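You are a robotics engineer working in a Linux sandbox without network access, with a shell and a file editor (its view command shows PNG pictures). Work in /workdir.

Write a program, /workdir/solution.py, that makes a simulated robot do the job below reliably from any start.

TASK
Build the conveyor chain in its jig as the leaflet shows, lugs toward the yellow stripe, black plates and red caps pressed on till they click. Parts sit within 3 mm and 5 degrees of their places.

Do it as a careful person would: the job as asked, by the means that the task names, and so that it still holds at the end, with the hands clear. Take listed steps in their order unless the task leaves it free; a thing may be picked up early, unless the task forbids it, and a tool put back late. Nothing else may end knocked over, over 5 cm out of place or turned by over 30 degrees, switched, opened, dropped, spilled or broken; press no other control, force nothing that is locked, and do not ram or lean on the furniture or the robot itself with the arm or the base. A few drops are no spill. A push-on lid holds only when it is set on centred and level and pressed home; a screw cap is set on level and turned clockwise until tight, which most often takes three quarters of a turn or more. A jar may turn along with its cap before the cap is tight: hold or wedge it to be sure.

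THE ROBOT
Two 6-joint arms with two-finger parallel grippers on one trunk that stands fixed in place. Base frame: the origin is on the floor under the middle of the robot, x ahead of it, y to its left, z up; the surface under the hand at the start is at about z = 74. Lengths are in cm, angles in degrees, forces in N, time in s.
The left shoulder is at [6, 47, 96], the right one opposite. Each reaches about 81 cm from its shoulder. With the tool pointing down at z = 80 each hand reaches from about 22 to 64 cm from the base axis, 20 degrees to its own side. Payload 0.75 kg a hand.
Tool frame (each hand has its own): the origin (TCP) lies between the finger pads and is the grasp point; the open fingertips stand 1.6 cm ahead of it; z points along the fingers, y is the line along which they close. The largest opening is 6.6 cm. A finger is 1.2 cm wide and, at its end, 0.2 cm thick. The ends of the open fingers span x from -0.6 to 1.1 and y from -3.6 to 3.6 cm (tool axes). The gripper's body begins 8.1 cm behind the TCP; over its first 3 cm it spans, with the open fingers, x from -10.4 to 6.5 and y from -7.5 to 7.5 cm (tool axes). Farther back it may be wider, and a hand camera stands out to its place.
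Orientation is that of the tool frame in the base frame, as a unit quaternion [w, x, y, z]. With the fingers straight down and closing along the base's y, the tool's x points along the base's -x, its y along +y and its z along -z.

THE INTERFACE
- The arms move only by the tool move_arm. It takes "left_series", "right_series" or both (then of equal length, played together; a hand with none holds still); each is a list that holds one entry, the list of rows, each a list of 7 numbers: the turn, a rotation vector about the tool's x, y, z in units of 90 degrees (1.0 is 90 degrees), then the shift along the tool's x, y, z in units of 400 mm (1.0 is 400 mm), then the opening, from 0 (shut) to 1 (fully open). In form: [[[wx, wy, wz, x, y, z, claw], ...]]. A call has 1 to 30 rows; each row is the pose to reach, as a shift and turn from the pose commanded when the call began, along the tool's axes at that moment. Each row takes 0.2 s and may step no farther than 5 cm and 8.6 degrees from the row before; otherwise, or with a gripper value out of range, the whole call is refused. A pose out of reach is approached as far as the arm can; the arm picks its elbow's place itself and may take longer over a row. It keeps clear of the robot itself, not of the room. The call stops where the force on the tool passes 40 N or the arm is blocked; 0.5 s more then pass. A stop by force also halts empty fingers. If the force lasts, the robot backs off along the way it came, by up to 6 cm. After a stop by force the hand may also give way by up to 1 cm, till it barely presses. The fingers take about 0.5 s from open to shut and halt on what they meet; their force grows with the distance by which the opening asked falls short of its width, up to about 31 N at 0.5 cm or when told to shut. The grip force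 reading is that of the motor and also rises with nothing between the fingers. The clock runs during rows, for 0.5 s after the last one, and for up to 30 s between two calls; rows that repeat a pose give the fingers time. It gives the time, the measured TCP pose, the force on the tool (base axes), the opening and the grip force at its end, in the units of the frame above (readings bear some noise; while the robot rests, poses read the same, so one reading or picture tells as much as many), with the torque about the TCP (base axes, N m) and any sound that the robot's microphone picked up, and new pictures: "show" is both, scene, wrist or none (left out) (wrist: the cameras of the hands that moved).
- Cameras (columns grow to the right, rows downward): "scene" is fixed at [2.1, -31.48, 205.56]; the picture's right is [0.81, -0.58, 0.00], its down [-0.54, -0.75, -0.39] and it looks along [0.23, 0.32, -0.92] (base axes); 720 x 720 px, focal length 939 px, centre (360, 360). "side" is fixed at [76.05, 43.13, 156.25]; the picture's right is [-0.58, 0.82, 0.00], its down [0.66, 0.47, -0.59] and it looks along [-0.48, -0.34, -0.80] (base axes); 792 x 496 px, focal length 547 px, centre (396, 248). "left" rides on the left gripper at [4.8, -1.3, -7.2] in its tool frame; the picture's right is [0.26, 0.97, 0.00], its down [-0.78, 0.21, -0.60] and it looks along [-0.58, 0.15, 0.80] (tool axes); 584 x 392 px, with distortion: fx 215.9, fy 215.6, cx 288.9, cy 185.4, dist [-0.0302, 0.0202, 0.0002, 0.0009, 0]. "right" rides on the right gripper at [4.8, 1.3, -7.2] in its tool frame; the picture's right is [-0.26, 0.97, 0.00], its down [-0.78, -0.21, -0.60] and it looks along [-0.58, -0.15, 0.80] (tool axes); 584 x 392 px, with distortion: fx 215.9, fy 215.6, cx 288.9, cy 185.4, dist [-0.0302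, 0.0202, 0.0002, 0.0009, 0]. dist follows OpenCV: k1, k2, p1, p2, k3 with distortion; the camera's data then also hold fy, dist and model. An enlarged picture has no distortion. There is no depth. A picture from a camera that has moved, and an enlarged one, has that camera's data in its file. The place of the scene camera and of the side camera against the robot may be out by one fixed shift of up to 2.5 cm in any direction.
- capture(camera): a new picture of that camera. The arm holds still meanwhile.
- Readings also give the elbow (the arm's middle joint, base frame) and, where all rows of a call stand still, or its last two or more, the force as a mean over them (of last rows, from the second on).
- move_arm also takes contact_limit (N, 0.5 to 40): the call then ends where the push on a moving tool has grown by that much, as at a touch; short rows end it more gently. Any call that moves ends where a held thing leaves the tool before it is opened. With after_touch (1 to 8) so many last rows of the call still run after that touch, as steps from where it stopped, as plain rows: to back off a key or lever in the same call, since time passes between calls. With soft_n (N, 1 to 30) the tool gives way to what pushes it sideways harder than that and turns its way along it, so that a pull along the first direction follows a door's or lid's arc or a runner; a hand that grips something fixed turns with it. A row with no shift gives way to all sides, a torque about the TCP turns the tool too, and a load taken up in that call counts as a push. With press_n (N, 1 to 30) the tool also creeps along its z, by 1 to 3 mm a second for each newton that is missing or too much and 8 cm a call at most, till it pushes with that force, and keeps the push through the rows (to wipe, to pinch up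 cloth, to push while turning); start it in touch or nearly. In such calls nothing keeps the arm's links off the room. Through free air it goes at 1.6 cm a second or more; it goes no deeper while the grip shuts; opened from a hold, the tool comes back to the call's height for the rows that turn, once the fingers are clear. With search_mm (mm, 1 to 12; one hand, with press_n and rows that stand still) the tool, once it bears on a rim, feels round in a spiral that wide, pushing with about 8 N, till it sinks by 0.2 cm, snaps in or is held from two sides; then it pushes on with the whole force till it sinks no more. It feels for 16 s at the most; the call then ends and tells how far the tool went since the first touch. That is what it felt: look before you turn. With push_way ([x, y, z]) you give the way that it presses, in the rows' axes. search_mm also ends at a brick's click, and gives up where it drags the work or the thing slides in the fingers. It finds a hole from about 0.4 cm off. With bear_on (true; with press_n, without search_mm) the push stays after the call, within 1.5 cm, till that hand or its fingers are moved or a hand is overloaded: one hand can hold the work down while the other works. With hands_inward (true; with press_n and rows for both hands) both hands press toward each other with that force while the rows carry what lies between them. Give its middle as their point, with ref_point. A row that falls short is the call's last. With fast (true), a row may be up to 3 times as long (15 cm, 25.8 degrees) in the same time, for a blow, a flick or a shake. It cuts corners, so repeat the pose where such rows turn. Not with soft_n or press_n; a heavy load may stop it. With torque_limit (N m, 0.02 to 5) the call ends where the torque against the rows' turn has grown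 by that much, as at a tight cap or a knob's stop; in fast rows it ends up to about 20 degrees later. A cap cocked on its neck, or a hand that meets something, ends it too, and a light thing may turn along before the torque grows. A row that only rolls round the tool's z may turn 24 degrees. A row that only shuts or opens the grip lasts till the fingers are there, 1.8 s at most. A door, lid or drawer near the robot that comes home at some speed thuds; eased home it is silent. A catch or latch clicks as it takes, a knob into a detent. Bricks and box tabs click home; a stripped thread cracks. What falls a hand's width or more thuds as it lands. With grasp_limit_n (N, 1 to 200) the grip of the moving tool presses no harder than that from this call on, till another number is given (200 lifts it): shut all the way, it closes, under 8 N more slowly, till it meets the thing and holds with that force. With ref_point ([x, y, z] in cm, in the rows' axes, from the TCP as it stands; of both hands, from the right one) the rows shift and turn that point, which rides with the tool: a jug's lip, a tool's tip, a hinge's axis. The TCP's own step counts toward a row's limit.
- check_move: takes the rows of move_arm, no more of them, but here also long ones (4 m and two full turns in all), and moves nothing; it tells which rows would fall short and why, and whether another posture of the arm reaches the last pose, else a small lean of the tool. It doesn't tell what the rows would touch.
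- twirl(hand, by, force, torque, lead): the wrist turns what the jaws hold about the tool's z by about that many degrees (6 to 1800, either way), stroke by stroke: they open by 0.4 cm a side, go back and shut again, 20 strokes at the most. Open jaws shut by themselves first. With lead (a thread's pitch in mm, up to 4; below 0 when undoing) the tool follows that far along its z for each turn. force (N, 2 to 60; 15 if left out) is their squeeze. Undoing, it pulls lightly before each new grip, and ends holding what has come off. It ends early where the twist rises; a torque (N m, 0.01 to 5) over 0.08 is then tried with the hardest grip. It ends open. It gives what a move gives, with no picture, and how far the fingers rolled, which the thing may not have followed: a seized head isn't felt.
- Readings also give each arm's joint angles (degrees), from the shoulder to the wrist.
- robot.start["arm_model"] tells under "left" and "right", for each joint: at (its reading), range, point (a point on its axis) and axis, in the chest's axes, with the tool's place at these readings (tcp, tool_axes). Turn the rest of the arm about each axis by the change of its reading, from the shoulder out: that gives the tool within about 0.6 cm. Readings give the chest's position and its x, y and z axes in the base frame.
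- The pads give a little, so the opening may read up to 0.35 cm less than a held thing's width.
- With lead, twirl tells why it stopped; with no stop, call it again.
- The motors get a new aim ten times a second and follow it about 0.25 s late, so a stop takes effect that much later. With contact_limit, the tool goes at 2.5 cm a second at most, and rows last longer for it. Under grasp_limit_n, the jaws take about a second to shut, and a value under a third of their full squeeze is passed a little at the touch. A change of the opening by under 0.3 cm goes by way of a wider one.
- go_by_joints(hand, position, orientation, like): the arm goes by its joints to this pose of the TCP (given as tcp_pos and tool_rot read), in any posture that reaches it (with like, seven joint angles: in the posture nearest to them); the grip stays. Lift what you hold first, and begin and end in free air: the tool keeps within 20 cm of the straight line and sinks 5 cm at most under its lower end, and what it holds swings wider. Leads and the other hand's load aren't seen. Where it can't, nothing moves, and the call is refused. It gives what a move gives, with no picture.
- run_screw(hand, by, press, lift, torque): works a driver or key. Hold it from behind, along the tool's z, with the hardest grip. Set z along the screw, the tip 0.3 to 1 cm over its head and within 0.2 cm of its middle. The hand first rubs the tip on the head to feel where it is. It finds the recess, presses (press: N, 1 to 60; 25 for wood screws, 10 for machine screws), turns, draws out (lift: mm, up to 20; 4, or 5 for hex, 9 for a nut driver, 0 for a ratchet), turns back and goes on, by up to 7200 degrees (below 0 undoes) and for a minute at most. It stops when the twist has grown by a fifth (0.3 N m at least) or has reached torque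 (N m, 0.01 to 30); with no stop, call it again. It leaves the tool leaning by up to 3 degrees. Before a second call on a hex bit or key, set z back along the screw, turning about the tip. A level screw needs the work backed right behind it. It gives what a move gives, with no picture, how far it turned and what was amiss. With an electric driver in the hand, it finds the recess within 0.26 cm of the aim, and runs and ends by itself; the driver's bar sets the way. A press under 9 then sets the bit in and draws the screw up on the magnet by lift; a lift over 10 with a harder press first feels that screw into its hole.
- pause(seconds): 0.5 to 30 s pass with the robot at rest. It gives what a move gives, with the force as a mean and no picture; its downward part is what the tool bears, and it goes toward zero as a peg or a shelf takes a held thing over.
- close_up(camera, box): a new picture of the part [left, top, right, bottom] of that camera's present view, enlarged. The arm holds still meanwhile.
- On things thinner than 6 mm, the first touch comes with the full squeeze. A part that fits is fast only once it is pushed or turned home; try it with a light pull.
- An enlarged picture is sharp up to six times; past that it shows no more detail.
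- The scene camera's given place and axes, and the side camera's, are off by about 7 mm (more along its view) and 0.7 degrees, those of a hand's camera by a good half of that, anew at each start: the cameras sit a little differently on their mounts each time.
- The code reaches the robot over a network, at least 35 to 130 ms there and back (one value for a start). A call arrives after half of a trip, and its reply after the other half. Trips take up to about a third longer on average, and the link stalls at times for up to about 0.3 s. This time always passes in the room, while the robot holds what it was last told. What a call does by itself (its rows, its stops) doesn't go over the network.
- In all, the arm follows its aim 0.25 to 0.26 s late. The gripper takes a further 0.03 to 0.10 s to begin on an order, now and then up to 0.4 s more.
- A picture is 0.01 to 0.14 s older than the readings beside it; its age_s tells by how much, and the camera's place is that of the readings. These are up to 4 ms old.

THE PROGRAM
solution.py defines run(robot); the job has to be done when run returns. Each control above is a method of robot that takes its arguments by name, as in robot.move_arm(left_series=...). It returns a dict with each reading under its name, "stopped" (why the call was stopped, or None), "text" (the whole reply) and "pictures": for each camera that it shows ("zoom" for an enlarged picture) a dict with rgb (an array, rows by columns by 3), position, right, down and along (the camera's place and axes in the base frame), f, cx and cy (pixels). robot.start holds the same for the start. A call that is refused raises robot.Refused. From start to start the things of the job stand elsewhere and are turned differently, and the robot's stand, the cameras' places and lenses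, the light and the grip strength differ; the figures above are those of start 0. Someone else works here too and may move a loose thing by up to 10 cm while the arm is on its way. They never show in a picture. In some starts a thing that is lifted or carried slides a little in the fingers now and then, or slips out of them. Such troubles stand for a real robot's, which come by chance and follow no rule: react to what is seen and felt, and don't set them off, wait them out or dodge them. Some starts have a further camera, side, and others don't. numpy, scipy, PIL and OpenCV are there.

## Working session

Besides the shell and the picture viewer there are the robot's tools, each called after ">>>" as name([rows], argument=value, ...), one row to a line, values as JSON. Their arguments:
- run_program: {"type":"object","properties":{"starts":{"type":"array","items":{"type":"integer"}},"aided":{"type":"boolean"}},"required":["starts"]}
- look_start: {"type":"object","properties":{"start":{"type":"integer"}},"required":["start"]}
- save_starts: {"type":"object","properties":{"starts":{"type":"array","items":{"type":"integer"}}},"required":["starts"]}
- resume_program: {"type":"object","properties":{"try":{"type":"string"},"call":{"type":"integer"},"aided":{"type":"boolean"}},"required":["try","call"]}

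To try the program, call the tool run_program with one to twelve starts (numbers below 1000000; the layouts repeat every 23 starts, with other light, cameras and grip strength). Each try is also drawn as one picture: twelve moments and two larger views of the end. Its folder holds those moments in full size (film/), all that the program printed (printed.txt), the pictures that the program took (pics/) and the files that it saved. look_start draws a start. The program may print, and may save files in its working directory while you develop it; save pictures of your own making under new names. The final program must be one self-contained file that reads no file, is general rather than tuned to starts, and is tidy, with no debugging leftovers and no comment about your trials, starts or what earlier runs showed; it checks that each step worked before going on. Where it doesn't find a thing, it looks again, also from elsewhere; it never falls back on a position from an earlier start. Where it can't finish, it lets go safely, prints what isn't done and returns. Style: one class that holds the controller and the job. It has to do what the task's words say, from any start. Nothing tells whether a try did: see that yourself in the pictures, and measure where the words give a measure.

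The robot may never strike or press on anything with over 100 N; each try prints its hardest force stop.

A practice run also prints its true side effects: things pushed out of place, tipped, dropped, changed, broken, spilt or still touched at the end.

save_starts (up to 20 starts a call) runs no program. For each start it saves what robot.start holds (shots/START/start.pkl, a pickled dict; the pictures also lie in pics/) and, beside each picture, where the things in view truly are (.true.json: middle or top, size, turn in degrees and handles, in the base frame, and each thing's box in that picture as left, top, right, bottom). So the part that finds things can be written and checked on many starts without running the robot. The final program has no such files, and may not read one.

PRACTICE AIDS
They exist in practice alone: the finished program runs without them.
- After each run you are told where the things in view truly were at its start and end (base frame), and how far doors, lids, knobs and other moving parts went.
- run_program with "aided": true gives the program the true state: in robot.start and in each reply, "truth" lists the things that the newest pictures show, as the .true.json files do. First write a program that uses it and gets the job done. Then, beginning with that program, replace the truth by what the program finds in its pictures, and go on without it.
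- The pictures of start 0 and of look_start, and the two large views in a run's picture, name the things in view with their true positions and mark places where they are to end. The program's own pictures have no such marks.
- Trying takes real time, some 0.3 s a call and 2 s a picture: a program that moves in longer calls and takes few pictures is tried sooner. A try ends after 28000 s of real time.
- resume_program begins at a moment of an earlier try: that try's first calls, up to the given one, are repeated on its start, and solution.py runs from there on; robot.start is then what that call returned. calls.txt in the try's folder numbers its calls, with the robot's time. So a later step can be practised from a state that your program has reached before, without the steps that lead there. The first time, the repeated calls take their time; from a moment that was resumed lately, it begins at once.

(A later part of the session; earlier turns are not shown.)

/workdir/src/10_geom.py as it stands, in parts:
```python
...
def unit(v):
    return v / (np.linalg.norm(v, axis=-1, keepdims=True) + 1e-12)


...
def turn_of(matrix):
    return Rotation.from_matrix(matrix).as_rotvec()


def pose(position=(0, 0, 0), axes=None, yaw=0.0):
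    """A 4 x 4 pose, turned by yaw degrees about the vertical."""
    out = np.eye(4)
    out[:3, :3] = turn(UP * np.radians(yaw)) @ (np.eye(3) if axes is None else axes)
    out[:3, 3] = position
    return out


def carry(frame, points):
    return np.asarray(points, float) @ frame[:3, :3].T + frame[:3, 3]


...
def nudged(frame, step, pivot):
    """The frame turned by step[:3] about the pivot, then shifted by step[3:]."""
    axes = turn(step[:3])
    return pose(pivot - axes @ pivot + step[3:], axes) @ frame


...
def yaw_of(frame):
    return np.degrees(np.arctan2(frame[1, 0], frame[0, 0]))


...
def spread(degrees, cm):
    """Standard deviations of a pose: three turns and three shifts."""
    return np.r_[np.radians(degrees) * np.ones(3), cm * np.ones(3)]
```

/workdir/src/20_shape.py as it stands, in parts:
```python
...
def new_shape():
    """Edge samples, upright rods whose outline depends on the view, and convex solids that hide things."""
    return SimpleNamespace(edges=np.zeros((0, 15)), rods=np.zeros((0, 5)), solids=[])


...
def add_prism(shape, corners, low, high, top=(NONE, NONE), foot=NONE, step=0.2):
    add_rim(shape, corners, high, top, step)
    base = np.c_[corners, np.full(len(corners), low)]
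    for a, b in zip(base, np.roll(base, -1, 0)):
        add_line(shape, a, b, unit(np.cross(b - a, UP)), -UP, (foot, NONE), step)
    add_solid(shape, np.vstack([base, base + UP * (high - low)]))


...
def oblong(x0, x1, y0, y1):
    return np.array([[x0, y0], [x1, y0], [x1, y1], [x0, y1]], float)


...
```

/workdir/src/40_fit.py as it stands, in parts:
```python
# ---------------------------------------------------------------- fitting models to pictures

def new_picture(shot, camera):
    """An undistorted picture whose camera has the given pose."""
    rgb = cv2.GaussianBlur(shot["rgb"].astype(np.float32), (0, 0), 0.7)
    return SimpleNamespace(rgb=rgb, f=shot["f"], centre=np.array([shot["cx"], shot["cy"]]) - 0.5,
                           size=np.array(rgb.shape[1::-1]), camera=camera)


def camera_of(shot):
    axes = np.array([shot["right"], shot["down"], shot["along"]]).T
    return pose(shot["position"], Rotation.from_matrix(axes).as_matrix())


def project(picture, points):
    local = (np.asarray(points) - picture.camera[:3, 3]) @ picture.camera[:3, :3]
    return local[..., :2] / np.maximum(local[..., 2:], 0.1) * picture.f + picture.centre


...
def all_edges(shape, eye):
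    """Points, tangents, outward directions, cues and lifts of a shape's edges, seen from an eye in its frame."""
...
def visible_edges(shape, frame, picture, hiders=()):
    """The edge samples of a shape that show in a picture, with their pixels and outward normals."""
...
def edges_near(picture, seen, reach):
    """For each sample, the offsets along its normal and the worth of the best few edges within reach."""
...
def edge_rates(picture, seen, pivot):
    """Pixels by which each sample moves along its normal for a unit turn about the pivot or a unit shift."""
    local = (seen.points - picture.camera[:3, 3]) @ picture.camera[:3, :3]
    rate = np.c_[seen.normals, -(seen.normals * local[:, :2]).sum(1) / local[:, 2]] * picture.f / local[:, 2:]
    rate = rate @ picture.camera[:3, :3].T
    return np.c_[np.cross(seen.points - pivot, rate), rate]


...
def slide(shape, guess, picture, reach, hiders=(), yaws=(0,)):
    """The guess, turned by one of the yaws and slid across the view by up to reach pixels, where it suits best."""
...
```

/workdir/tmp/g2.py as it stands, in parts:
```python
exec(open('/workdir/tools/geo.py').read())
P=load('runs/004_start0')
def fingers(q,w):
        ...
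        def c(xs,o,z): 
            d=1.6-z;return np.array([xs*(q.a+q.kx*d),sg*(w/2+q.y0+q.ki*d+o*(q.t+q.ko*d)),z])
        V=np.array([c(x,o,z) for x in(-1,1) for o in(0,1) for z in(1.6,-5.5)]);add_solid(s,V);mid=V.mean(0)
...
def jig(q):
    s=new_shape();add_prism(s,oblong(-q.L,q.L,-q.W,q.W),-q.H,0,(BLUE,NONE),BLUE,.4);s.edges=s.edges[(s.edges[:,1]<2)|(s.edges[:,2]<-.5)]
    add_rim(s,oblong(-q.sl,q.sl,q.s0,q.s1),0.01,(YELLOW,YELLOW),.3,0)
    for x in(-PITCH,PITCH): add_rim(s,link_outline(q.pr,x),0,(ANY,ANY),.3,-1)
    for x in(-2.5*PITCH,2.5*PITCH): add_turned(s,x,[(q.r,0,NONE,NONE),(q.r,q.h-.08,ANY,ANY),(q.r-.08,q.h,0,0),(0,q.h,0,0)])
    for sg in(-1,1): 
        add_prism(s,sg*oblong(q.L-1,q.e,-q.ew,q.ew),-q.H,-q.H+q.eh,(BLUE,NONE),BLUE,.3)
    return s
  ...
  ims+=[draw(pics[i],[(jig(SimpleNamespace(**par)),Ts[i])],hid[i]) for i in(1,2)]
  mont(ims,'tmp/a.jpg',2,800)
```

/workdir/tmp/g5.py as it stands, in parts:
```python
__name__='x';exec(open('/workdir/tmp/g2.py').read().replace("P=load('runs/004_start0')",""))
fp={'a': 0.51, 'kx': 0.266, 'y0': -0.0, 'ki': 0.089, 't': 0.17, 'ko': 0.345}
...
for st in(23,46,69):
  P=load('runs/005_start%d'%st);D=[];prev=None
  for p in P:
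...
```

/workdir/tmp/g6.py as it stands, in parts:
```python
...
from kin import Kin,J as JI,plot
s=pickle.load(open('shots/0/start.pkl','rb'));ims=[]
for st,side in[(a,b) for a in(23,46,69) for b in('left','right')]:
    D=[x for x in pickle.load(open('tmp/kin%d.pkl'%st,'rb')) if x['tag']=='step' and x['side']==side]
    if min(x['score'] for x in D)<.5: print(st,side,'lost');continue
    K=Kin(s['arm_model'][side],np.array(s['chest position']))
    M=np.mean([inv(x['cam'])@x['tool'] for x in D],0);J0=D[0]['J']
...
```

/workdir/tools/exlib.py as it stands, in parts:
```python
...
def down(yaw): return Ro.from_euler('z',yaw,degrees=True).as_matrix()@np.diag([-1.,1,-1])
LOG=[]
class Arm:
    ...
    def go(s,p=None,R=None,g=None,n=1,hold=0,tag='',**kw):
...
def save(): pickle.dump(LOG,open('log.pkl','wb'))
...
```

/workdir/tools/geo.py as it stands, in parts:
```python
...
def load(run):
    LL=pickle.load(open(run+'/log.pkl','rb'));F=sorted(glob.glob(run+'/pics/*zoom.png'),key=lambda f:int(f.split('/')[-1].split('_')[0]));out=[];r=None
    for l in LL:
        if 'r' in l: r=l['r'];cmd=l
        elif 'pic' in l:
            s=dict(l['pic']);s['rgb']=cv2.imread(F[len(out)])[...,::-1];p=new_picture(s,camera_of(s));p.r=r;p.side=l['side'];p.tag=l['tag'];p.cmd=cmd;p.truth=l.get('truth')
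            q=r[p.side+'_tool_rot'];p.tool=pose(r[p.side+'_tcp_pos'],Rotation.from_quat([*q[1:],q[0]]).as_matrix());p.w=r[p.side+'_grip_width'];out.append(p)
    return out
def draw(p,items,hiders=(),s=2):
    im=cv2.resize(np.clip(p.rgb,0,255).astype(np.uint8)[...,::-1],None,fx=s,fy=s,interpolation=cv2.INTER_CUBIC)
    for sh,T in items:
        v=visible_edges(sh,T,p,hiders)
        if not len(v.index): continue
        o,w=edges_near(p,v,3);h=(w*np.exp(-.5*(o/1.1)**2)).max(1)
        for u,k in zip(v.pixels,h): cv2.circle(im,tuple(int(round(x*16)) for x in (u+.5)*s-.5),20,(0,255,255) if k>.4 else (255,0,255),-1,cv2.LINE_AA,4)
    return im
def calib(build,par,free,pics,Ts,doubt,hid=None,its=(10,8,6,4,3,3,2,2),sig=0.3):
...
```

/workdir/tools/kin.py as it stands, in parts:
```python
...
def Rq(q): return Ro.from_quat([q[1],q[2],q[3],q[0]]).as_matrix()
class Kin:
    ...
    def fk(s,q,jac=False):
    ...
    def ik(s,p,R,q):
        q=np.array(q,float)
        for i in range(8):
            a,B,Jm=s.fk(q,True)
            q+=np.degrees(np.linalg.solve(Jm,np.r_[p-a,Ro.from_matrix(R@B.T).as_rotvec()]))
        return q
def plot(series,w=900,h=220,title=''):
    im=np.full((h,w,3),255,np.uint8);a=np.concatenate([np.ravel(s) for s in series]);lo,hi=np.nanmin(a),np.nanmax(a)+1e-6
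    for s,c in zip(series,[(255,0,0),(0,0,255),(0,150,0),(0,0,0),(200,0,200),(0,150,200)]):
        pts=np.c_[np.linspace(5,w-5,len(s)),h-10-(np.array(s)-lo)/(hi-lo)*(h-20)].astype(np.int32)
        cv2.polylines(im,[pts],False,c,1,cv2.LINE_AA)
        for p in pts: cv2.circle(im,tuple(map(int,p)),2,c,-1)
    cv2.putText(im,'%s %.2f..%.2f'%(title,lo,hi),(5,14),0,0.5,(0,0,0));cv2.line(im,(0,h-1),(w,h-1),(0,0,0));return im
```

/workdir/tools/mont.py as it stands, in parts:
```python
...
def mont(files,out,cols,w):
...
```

View /workdir/tmp/a.png

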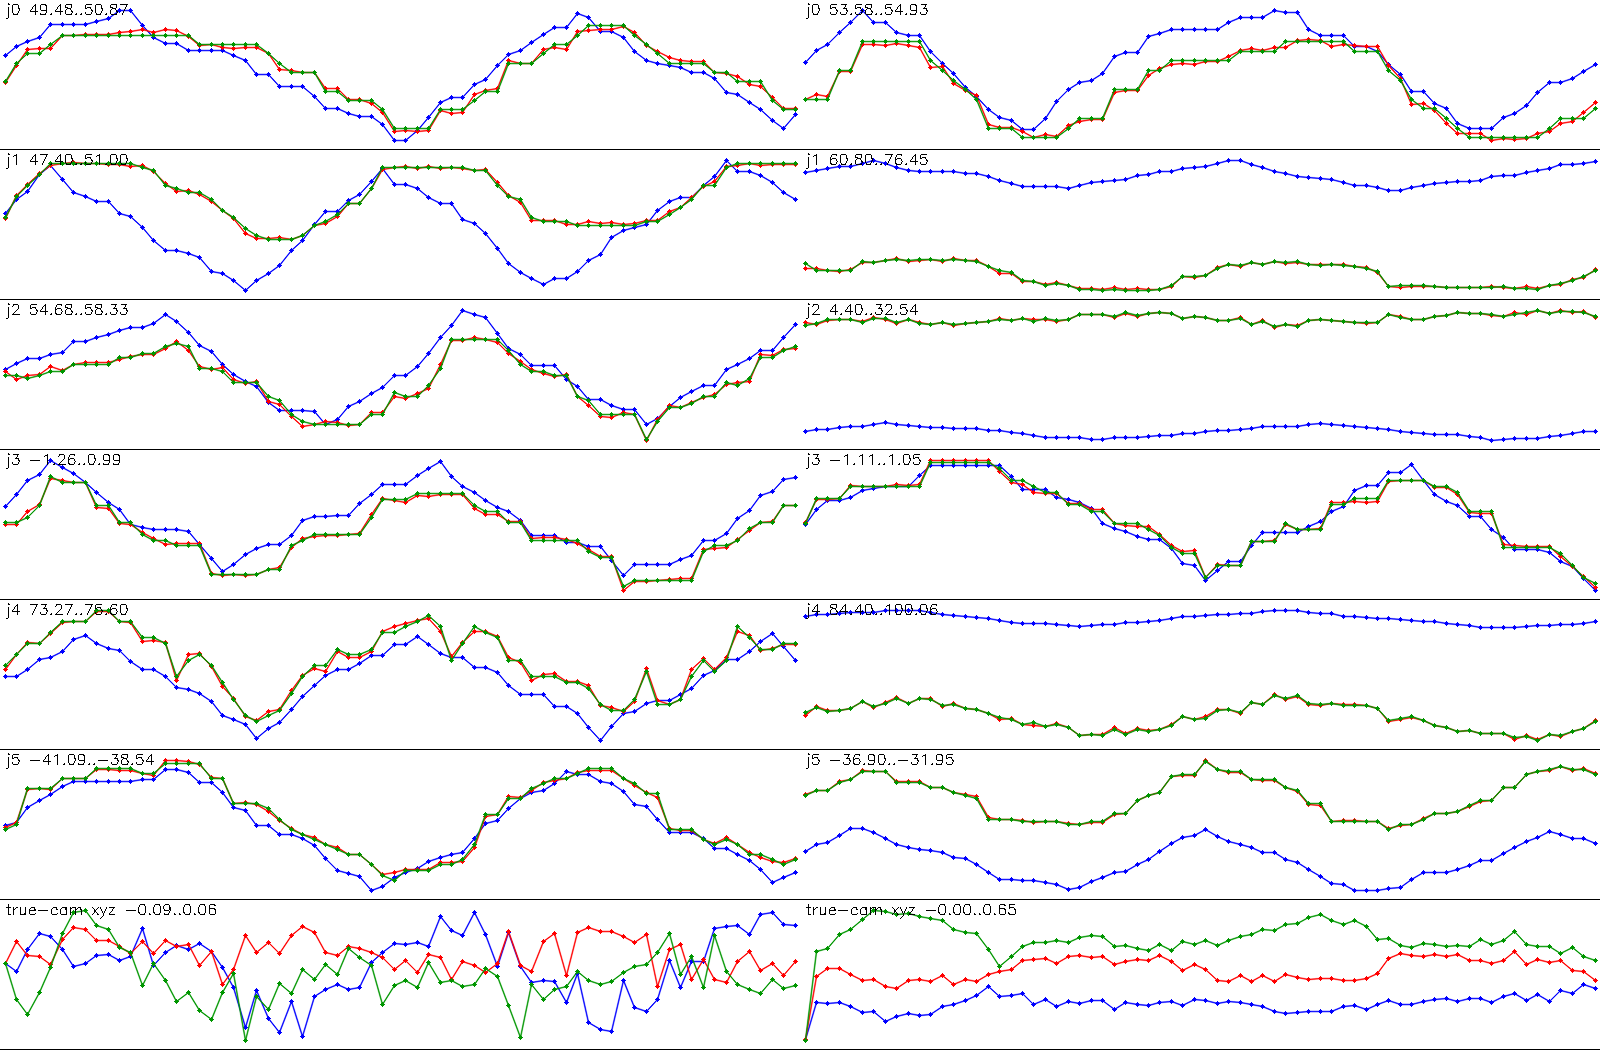

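```bash
cd /workdir; cat > tmp/g7.py <<'E'
__name__='x';exec(open('/workdir/tmp/g2.py').read().replace("P=load('runs/004_start0')",""))
from kin import Kin,J as JI,plot
s=pickle.load(open('shots/0/start.pkl','rb'))
for st in(23,46,69):
    D=[x for x in pickle.load(open('tmp/kin%d.pkl'%st,'rb')) if x['tag']=='step' and x['side']=='left']
    K=Kin(s['arm_model']['left'],np.array(s['chest position']));Q=np.array([np.array(x['q'])[JI] for x in D]);C=np.array([x['c'] for x in D])
    tau=np.array([(K.fk(q,True)[2]*np.array([.01]*3+[1]*3)[:,None]).T@np.array(x['F']) for q,x in zip(Q,D)])
    print([np.polyfit(np.radians(C-Q)[:,j],-tau[:,j],1).round(2).tolist()+[round(float(np.corrcoef((C-Q)[:,j],-tau[:,j])[0,1]),2)] for j in range(6)])
    dq=np.diff(Q,axis=0);e=(C-Q)[1:]
    print('   up',np.array([e[dq[:,j]>.09,j].mean() for j in range(6)]),'down',np.array([e[dq[:,j]<-.09,j].mean() for j in range(6)]),'max',e.max(0),'min',e.min(0))
jp=dict(L=16,W=2.975,H=1.98,sl=15.54,s0=2.1,s1=2.958,pr=1.26,r=.38,h=2.0,e=18.18,ew=1.17,eh=.45);sh=jig(SimpleNamespace(**jp))
for st in range(20):
    s=pickle.load(open('shots/%d/start.pkl'%st,'rb'));res=[]
    for c in('scene','side','left','right'):
        p=new_picture(s['pictures'][c],camera_of(s['pictures'][c]));best=None
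        for x in(38,44,50):
            S=slide(sh,pose([x,4,76],yaw=-90),p,int(p.f*7/norm(p.camera[:3,3]-[44,4,76])),yaws=range(-21,22,3));f=fit(sh,S,[p],np.r_[.01,.01,.1,3,3,1],8)
            if best is None or f.score>best.score: best=f
        res.append(best)
    g=[f for f in res if f.score>.45] or res;T=pose(np.median([f.pose[:3,3] for f in g],0),yaw=np.median([yaw_of(f.pose) for f in g]))
    d=[min(norm((carry(T,[x*2.54,0,0])-[6,y,0])[:2]) for y in(47,-47)) for x in range(-5,6)]
    print(st,T[:3,3].round(1),round(yaw_of(T)),len(g),np.round(d).astype(int))
E
python3 tmp/g7.py
```

```text
[[12.87, -0.05, 0.14], [25.27, 0.04, 0.42], [131.85, -0.97, 0.52], [14.21, -0.08, 0.37], [-23.18, -0.03, -0.1], [0.61, 0.0, 0.08]]
   up [ 0.152  0.044  0.509  0.342 -0.356 -0.101] down [-0.149 -1.665  0.27   0.196 -0.364 -0.206] max [0.274 0.359 0.914 0.627 0.275 0.213] min [-0.318 -2.017 -0.282 -0.058 -0.732 -0.503]
[[42.31, -0.06, 0.37], [26.59, 0.19, 0.42], [113.21, -0.71, 0.43], [4.9, -0.03, 0.13], [-23.63, 0.03, -0.1], [0.95, 0.0, 0.13]]
   up [ 0.273 -0.13   0.521  0.618 -0.334  0.021] down [-0.01  -1.706  0.236  0.461 -0.22  -0.188] max [0.402 0.344 1.033 0.888 0.227 0.242] min [-0.165 -2.062 -0.187  0.129 -0.889 -0.542]
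[[16.48, 0.01, 0.24], [33.74, 0.32, 0.51], [148.61, -1.03, 0.53], [5.91, -0.03, 0.2], [9.06, 0.28, 0.03], [0.92, -0.0, 0.13]]
   up [ 0.25  -0.048  0.563  0.22  -0.35   0.053] down [-0.092 -1.686  0.232  0.142 -0.354 -0.213] max [0.389 0.276 0.97  0.467 0.081 0.342] min [-0.217 -2.05  -0.141 -0.242 -0.883 -0.504]
0 [41.7  4.  76.4] -90 3 [47 49 50 52 54 56 58 58 56 54 52]
1 [47.2  5.  76.3] -90 3 [51 52 54 55 57 59 61 62 61 59 57]
2 [42.8  9.5 76.3] -89 3 [44 46 47 49 51 53 54 56 58 59 57]
3 [46.3  4.6 75.8] -90 3 [50 52 53 55 57 58 60 62 60 58 56]
4 [46.6  3.9 75.9] -88 3 [50 52 54 56 57 59 61 61 60 58 56]
5 [43.2  9.2 75.9] -89 2 [45 46 48 50 51 53 55 57 59 59 57]
6 [46.5  6.2 75.5] -90 2 [49 51 52 54 56 57 59 61 61 59 57]
7 [42.7  9.8 74.9] -89 3 [44 45 47 49 50 52 54 56 58 59 58]
8 [41.   8.1 75.1] -91 3 [44 45 47 49 51 52 54 56 58 57 55]
9 [38.3  8.8 75.1] -89 3 [41 43 44 46 48 50 52 54 56 56 54]
10 [47.5 11.  75.8] -88 3 [47 49 50 52 53 55 57 59 60 62 62]
11 [42.3  5.  75.7] -91 3 [47 48 50 52 54 56 57 59 57 55 53]
12 [42.8  8.2 75.4] -91 3 [45 47 48 50 52 54 55 57 59 58 56]
13 [47.7  4.6 75.6] -91 3 [51 53 54 56 58 59 61 62 61 59 57]
14 [45.9  4.1 76.9] -90 3 [50 52 53 55 57 59 60 61 59 57 55]
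15 [46.7  3.1 77. ] -90 2 [51 53 55 56 58 60 62 61 59 57 55]
16 [42.5  9.1 76.4] -88 4 [44 46 47 49 51 53 55 56 58 59 57]
17 [47.6  4.7 75.8] -90 3 [51 53 54 56 58 59 61 62 61 59 57]
18 [42.2  8.5 75.3] -91 3 [45 46 48 49 51 53 55 57 59 58 56]
19 [48.2  5.2 76.1] -90 3 [51 53 54 56 58 59 61 63 61 60 58]
```

```bash
cd /workdir
(cat tools/exlib.py | sed 's/^        print(.*$//'; grep -v '^def plot' tools/kin.py | sed '/^    im=np.full/,$d'; cat <<'E'
def run(robot):
    a=Arm(robot,'left');R=Arm(robot,'right');t0=time.time()
    R.go([30,-40,100],down(0))
    K=Kin(robot.start['arm_model'][a.side],np.array(robot.start['chest position']))
    qq=lambda:np.array(a.last[a.side+'_joint angles'])[J]
    def goq(q,**k): a.go(*K.fk(q),**k);LOG[-1]['q']=q.copy()
    a.go([40,6,90],down(-90));a.go([40,6,85],hold=2)
    q=K.ik(a.p,a.R,qq())
    for k in range(8): goq(q,tag='s')
    for n in(1,5):
      for j in(0,2,3,4):
        for d in [1]*9+[-1]*14+[1]*5:
            q[j]+=d*(.07 if j==0 else .13);goq(q,n=n,tag='s')
    save();print(time.time()-t0)
E
) > solution.py
```

```text
(no output)
```

>>> run_program(starts=[13])

```text
start 13: the program ran to its end; ended at 278 s after 235 calls; force stops 0; side effects: none; picture: runs/006_start13/film.png
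truly, at the start (base frame, cm): pin link middle [59.9, 21.5, 76.1], turned -172.0 degrees; lug plate middle [48.1, -25.1, 76.4], turned -84.0 degrees; pin link middle [35.3, -15.3, 76.1], turned 103.0 degrees; lug plate middle [55.6, -24.4, 76.4], turned -87.0 degrees; bush link middle [36.4, 40.4, 75.2], turned -97.0 degrees; bush link middle [41.8, 22.4, 75.2], turned -130.0 degrees; bush link middle [31.5, 33.9, 75.2], turned -82.0 degrees; white chain roller middle [28.0, -6.1, 74.8], turned 149.0 degrees; white chain roller middle [58.2, -6.1, 74.8], turned -126.0 degrees; white chain roller middle [35.6, 2.2, 74.8], turned 107.0 degrees; white chain roller middle [64.0, -10.9, 74.8], turned 167.0 degrees; white chain roller middle [32.1, 11.1, 74.8], turned -104.0 degrees; white chain roller middle [53.9, 11.6, 74.8], turned 108.0 degrees; red pin cap middle [33.1, -24.9, 74.6], turned 89.0 degrees; red pin cap middle [53.6, -11.8, 74.6], turned -79.0 degrees; red pin cap middle [55.5, 5.5, 74.6], turned -98.0 degrees
truly, at the end (base frame, cm): pin link middle [59.9, 21.5, 76.1], turned -172.0 degrees; lug plate middle [48.1, -25.1, 76.4], turned -84.0 degrees; pin link middle [35.3, -15.3, 76.1], turned 103.0 degrees; lug plate middle [55.6, -24.4, 76.4], turned -87.0 degrees; bush link middle [36.4, 40.4, 75.2], turned -97.0 degrees; bush link middle [41.8, 22.4, 75.2], turned -130.0 degrees; bush link middle [31.5, 33.9, 75.2], turned -82.0 degrees; white chain roller middle [28.0, -6.1, 74.8], turned 149.0 degrees; white chain roller middle [58.2, -6.1, 74.8], turned -126.0 degrees; white chain roller middle [35.6, 2.2, 74.8], turned 107.0 degrees; white chain roller middle [64.0, -10.9, 74.8], turned 167.0 degrees; white chain roller middle [32.1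, 11.1, 74.8], turned -104.0 degrees; white chain roller middle [53.9, 11.6, 74.8], turned 108.0 degrees; red pin cap middle [33.1, -24.9, 74.6], turned 89.0 degrees; red pin cap middle [53.6, -11.8, 74.6], turned -79.0 degrees; red pin cap middle [55.5, 5.5, 74.6], turned -98.0 degrees
208.2097008228302
```

```bash
cd /workdir; python3 - <<'E'
import sys;sys.path.insert(0,'tools')
from kin import *
import pickle
s=pickle.load(open('shots/13/start.pkl','rb'));K=Kin(s['arm_model']['left'],np.array(s['chest position']))
L=[l for l in pickle.load(open('runs/006_start13/log.pkl','rb')) if l['tag']=='s']
C=np.array([l['q'] for l in L]);Q=np.array([np.array(l['r']['left_joint angles'])[J] for l in L]);M=np.array([K.ik(np.array(l['r']['left_tcp_pos']),Rq(l['r']['left_tool_rot']),q) for l,q in zip(L,Q)])
cv2.imwrite('tmp/a.png',np.vstack([plot([C[:,j],M[:,j],Q[:,j]],1600,150,'j%d'%j) for j in range(6)]))
E
```

```text
(no output)
```

View /workdir/tmp/a.png

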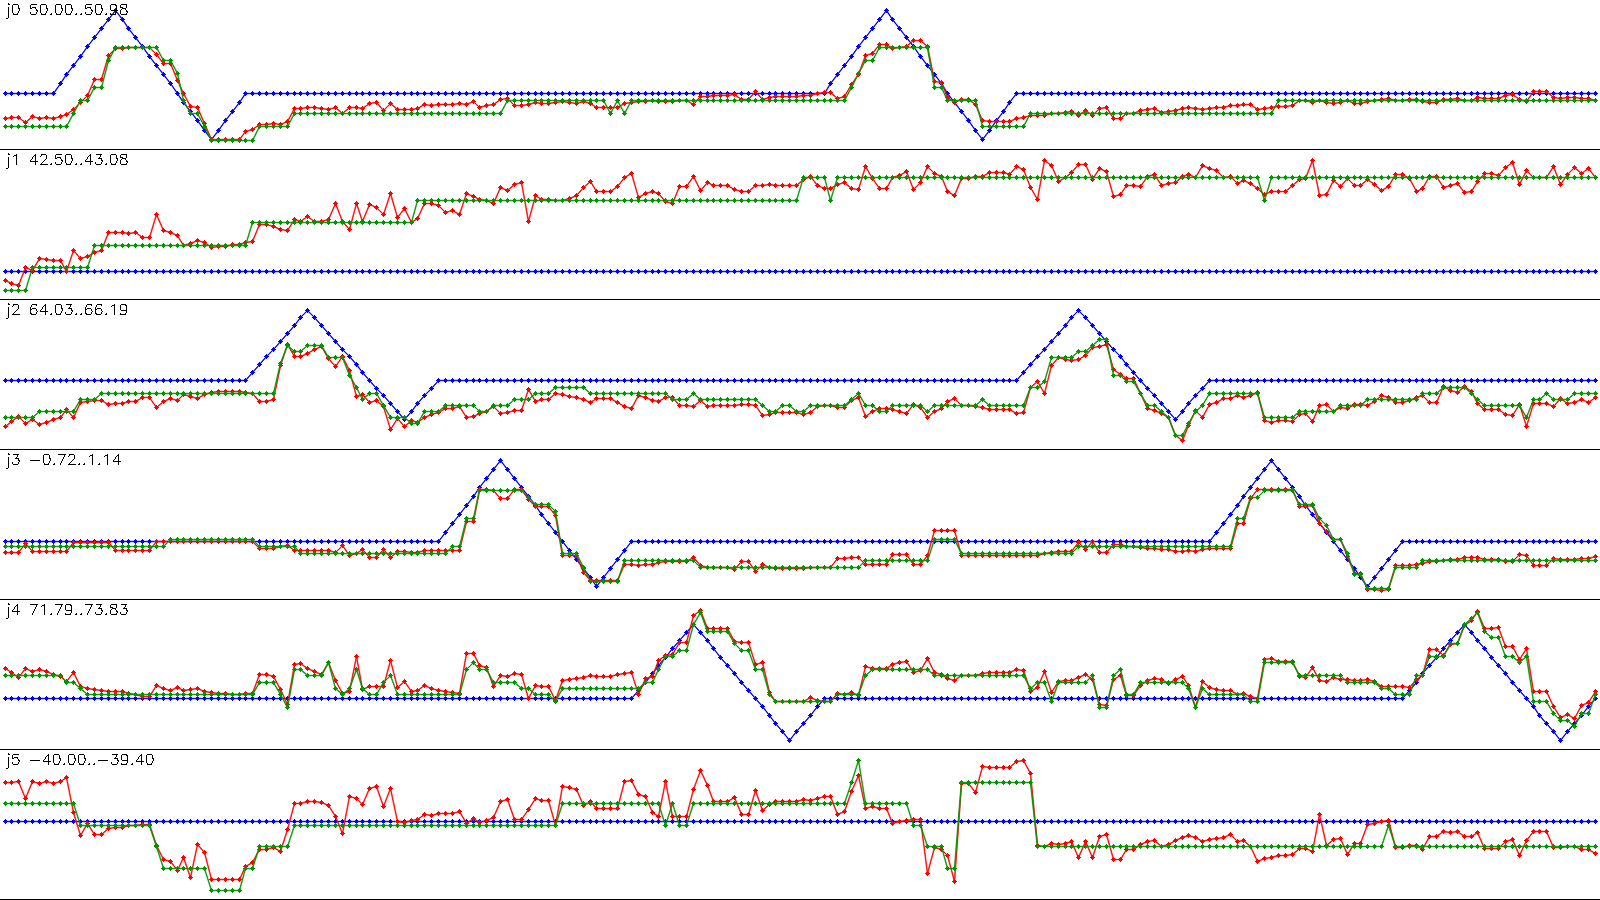

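```bash
cd /workdir
cat > tmp/g8.py <<'E'
src=open('/workdir/tmp/g2.py').read().replace("d=1.6-z;return np.array([xs*(q.a+q.kx*d),sg*(w/2+q.y0+q.ki*d+o*(q.t+q.ko*d)),z])","z=z+xs*q.sl;d=1.6-z;return np.array([xs*(q.a+q.kx*d)+q.sk*d,sg*(w/2+q.y0+q.ki*d+o*(q.t+q.ko*d)),z])")
__name__='x';exec(src)
from scipy.optimize import least_squares
G=[[P[i] for i in ix] for ix in([12,13,14,15],[45,46,47,48])]
for st in(23,46,69):
    F=[p for p in load('runs/005_start%d'%st) if p.tag=='finger'];G+=[F[:2],F[2:]]
for g in G:
    sg=1 if g[0].side=='left' else -1
    for p in g: p.camera=pose([4.8,-1.3*sg,-7.2],Rotation.from_matrix([[.2558*sg,-.7758,-.5767],[.9667,.2055*sg,.1523*sg],[0,-.5966,.8026]]).as_matrix())
par={'a': 0.51, 'kx': 0.266, 'y0': -0.0, 'ki': 0.089, 't': 0.17, 'ko': 0.345,'sl':-.03,'sk':-.06};free=list(par);n=len(free);Ts=[]
for g in G:
    sh=fingers(SimpleNamespace(**par),g[0].w);T=slide(sh,pose([.4,0,-.2]),g[0],50);T=fit(sh,pose([.4,0,-.2]),[g[0]],spread(.5,.6),24,start=T).pose;Ts.append(T)
for width in(14,10,8,5,3,2,2,2):
    H=np.diag(np.r_[np.ones(n),np.tile(1/spread(.4,1)**2,len(G))]);gg=-H@np.r_[np.zeros(n),np.concatenate([gap(T,np.eye(4)) for T in Ts])];sc=[]
    for i,(g,T) in enumerate(zip(G,Ts)):
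        for p in g:
            sh=fingers(SimpleNamespace(**par),p.w);v=visible_edges(sh,T,p);o,w=edges_near(p,v,max(3,width));eye=carry(inv(T),p.camera[:3,3])
            Jp=np.array([((project(p,carry(T,all_edges(fingers(SimpleNamespace(**{**par,k:par[k]+1e-6}),p.w),eye)[0][v.index]))-v.pixels)*v.normals).sum(1)/1e-6 for k in free]).T
            Jm=np.c_[Jp,edge_rates(p,v,T[:3,3])];vt=w**2*np.exp(-.5*(o/(width/2.2))**2);vt/=vt.sum(1,keepdims=True)+.15;ix=np.r_[np.arange(n),n+6*i+np.arange(6)]
            H[np.ix_(ix,ix)]+=Jm.T@(Jm*vt.sum(1)[:,None])/(width/2)**2;gg[ix]+=Jm.T@(vt*o).sum(1)/(width/2)**2;sc.append((w*np.exp(-.5*(o/1.1)**2)).max(1).mean())
    d=np.linalg.solve(H,gg)
    for k,x in zip(free,d): par[k]+=x
    Ts=[nudged(T,d[n+6*i:n+6*i+6],T[:3,3]) for i,T in enumerate(Ts)]
print({k:round(float(v),3) for k,v in par.items()},np.round(sc,2));A=np.array([np.r_[np.degrees(turn_of(T[:3,:3])),T[:3,3]] for T in Ts]);print(A.mean(0),A.std(0))
def tray(q):
    s=new_shape();add_prism(s,oblong(-q.L,q.L,-q.W,q.W),0,.4,(LIGHT,NONE),LIGHT,.3)
    for sg in(-1,1): add_prism(s,sg*oblong(-q.l,q.l,q.y0,q.y1),.4,1.4,(ANY,ANY),NONE,.3)
    return s
ims=[]
for idx,T in(([11],pose([46.4,34.8,74.3],yaw=8)),([42,43,44],pose([39.3,-25.3,74.4],yaw=-11))):
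    tp=dict(L=8,W=4.2,l=7.5,y0=2.8,y1=3.3);sh=tray(SimpleNamespace(**tp));pics=[P[i] for i in idx]
    Ts=[fit(sh,slide(sh,T,p,40,yaws=(-6,-3,0,3,6)),[p],np.r_[.01,.01,.1,1,1,.1],20).pose for p in pics]
    tp,Ts=calib(tray,tp,list(tp),pics,Ts,np.r_[.01,.01,.1,1,1,.03],its=(30,20,14,10,6,4,3,2),sig=1);ims.append(draw(pics[0],[(tray(SimpleNamespace(**tp)),Ts[0])]));print(Ts[0][:3,3])
mont(ims,'tmp/a.jpg',2,500)
s=pickle.load(open('shots/0/start.pkl','rb'));sc,sd=[new_picture(s['pictures'][c],camera_of(s['pictures'][c])) for c in('scene','side')]
def onz(p,uv,z):
    r=p.camera[:3,:3]@np.r_[(np.array(uv)-p.centre)/p.f,1];return p.camera[:3,3]+r*(z-p.camera[2,3])/r[2]
kn=np.array([[49,19.1,75.6],[35.5,17.4,75.6],[52.6,-28.6,75.6],[26.2,-2.1,75.6]])
for p,uv in((sc,[[401.5,287.5],[337,344],[630.5,519],[365,480]]),(sd,[[381.5,361.5],[420.5,295],[162,236],[363,210]])):
    r=least_squares(lambda d:(project(p,kn-d)-uv).ravel(),np.zeros(3));p.camera[:3,3]+=r.x;print('shift',r.x)
a,b=onz(sc,(416,208),74),onz(sc,(607,391),74);e=unit(b-a);nn=np.cross(UP,e)
r=least_squares(lambda v:(project(sc,[a+nn*v[0]+UP*v[1]])-[505,48]).ravel(),[10,20]);print('leaflet',a,b,norm(b-a),r.x,onz(sc,(691,316),74),project(sd,[b+nn*r.x[0]+UP*r.x[1]]))
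for z in(80,82,83,84,86): print(z,onz(sd,(181,49),z),onz(sd,(773,339),z),onz(sc,(168,292),z),onz(sc,(428,656),z))
print('table',onz(sc,(99,193),74),onz(sc,(432,2),74),onz(sd,(715,378),74))
E
python3 tmp/g8.py
```

```text
{'a': 0.501, 'kx': 0.277, 'y0': -0.005, 'ki': 0.1, 't': 0.165, 'ko': 0.352, 'sl': -0.003, 'sk': -0.081} [0.89 0.92 0.9  0.95 0.98 0.96 0.93 0.98 0.96 0.87 0.97 0.95 0.98 0.91 0.98 0.97 0.98 0.93 0.98 0.98]
[-0.127 -0.03  -0.074  0.335  0.101 -0.078] [0.142 0.251 0.271 0.284 0.223 0.217]
L=7.932(0.025) W=4.225(0.009) l=7.536(0.036) y0=3.202(0.019) y1=3.380(0.009) score [0.6]
[45.566 34.552 75.487]
L=7.993(0.020) W=4.232(0.007) l=7.743(0.036) y0=3.044(0.006) y1=3.186(0.007) score [0.53 0.37 0.18]
[ 39.18  -25.745  74.169]
shift [ 2.262 -0.06  -0.896]
shift [ 1.82  -0.928 -0.837]
leaflet [59.885 30.169 74.   ] [ 63.865 -11.89   74.   ] 42.247232252694104 [15.034 26.095] [ 82.673 -10.105  74.   ] [[ 12.225 326.882]]
80 [ 14.307 -64.502  80.   ] [13.223 66.926 80.   ] [18.532 37.178 80.   ] [ 18.54  -26.719  80.   ]
82 [ 15.993 -61.672  82.   ] [14.938 66.271 82.   ] [18.305 36.076 82.   ] [ 18.313 -26.797  82.   ]
83 [ 16.836 -60.257  83.   ] [15.795 65.943 83.   ] [18.191 35.524 83.   ] [ 18.199 -26.835  83.   ]
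84 [ 17.679 -58.842  84.   ] [16.652 65.615 84.   ] [18.077 34.973 84.   ] [ 18.085 -26.874  84.   ]
86 [ 19.364 -56.012  86.   ] [18.366 64.959 86.   ] [17.85  33.871 86.   ] [ 17.858 -26.951  86.   ]
table [19.439 62.682 74.   ] [88.374 63.199 74.   ] [20.507 63.112 74.   ]
```

View /workdir/tmp/a.jpg

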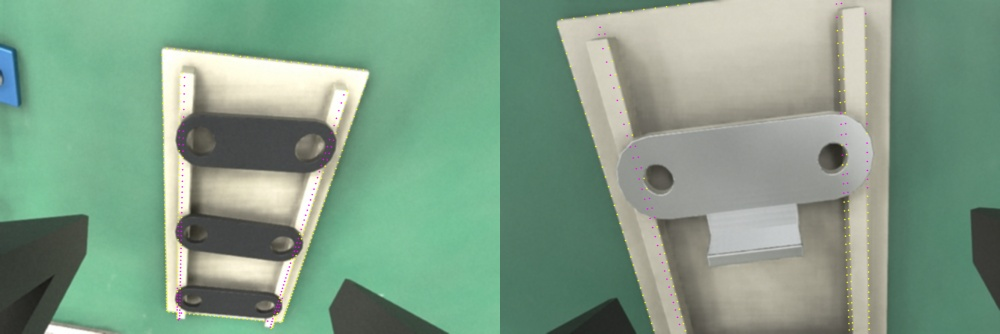

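```bash
cd /workdir && ls && ls src tools tmp runs && wc -l src/* tools/*
```

```text
pics
runs
shots
solution.py
src
start0
tmp
tools
runs:
002_start0
003_start0
004_start0
005_start23
005_start46
005_start69
006_start13

src:
00_head.py
10_geom.py
20_shape.py
40_fit.py

tmp:
a.jpg
a.png
b.jpg
c.jpg
g1.py
g2.py
g3.py
g4.py
g4b.py
g5.py
g6.py
g7.py
g8.py
kin0.pkl
kin23.pkl
kin46.pkl
kin69.pkl

tools:
exlib.py
geo.py
kin.py
mont.py
   13 src/00_head.py
   62 src/10_geom.py
  103 src/20_shape.py
  160 src/40_fit.py
   41 tools/exlib.py
   42 tools/geo.py
   31 tools/kin.py
   15 tools/mont.py
  467 total
```

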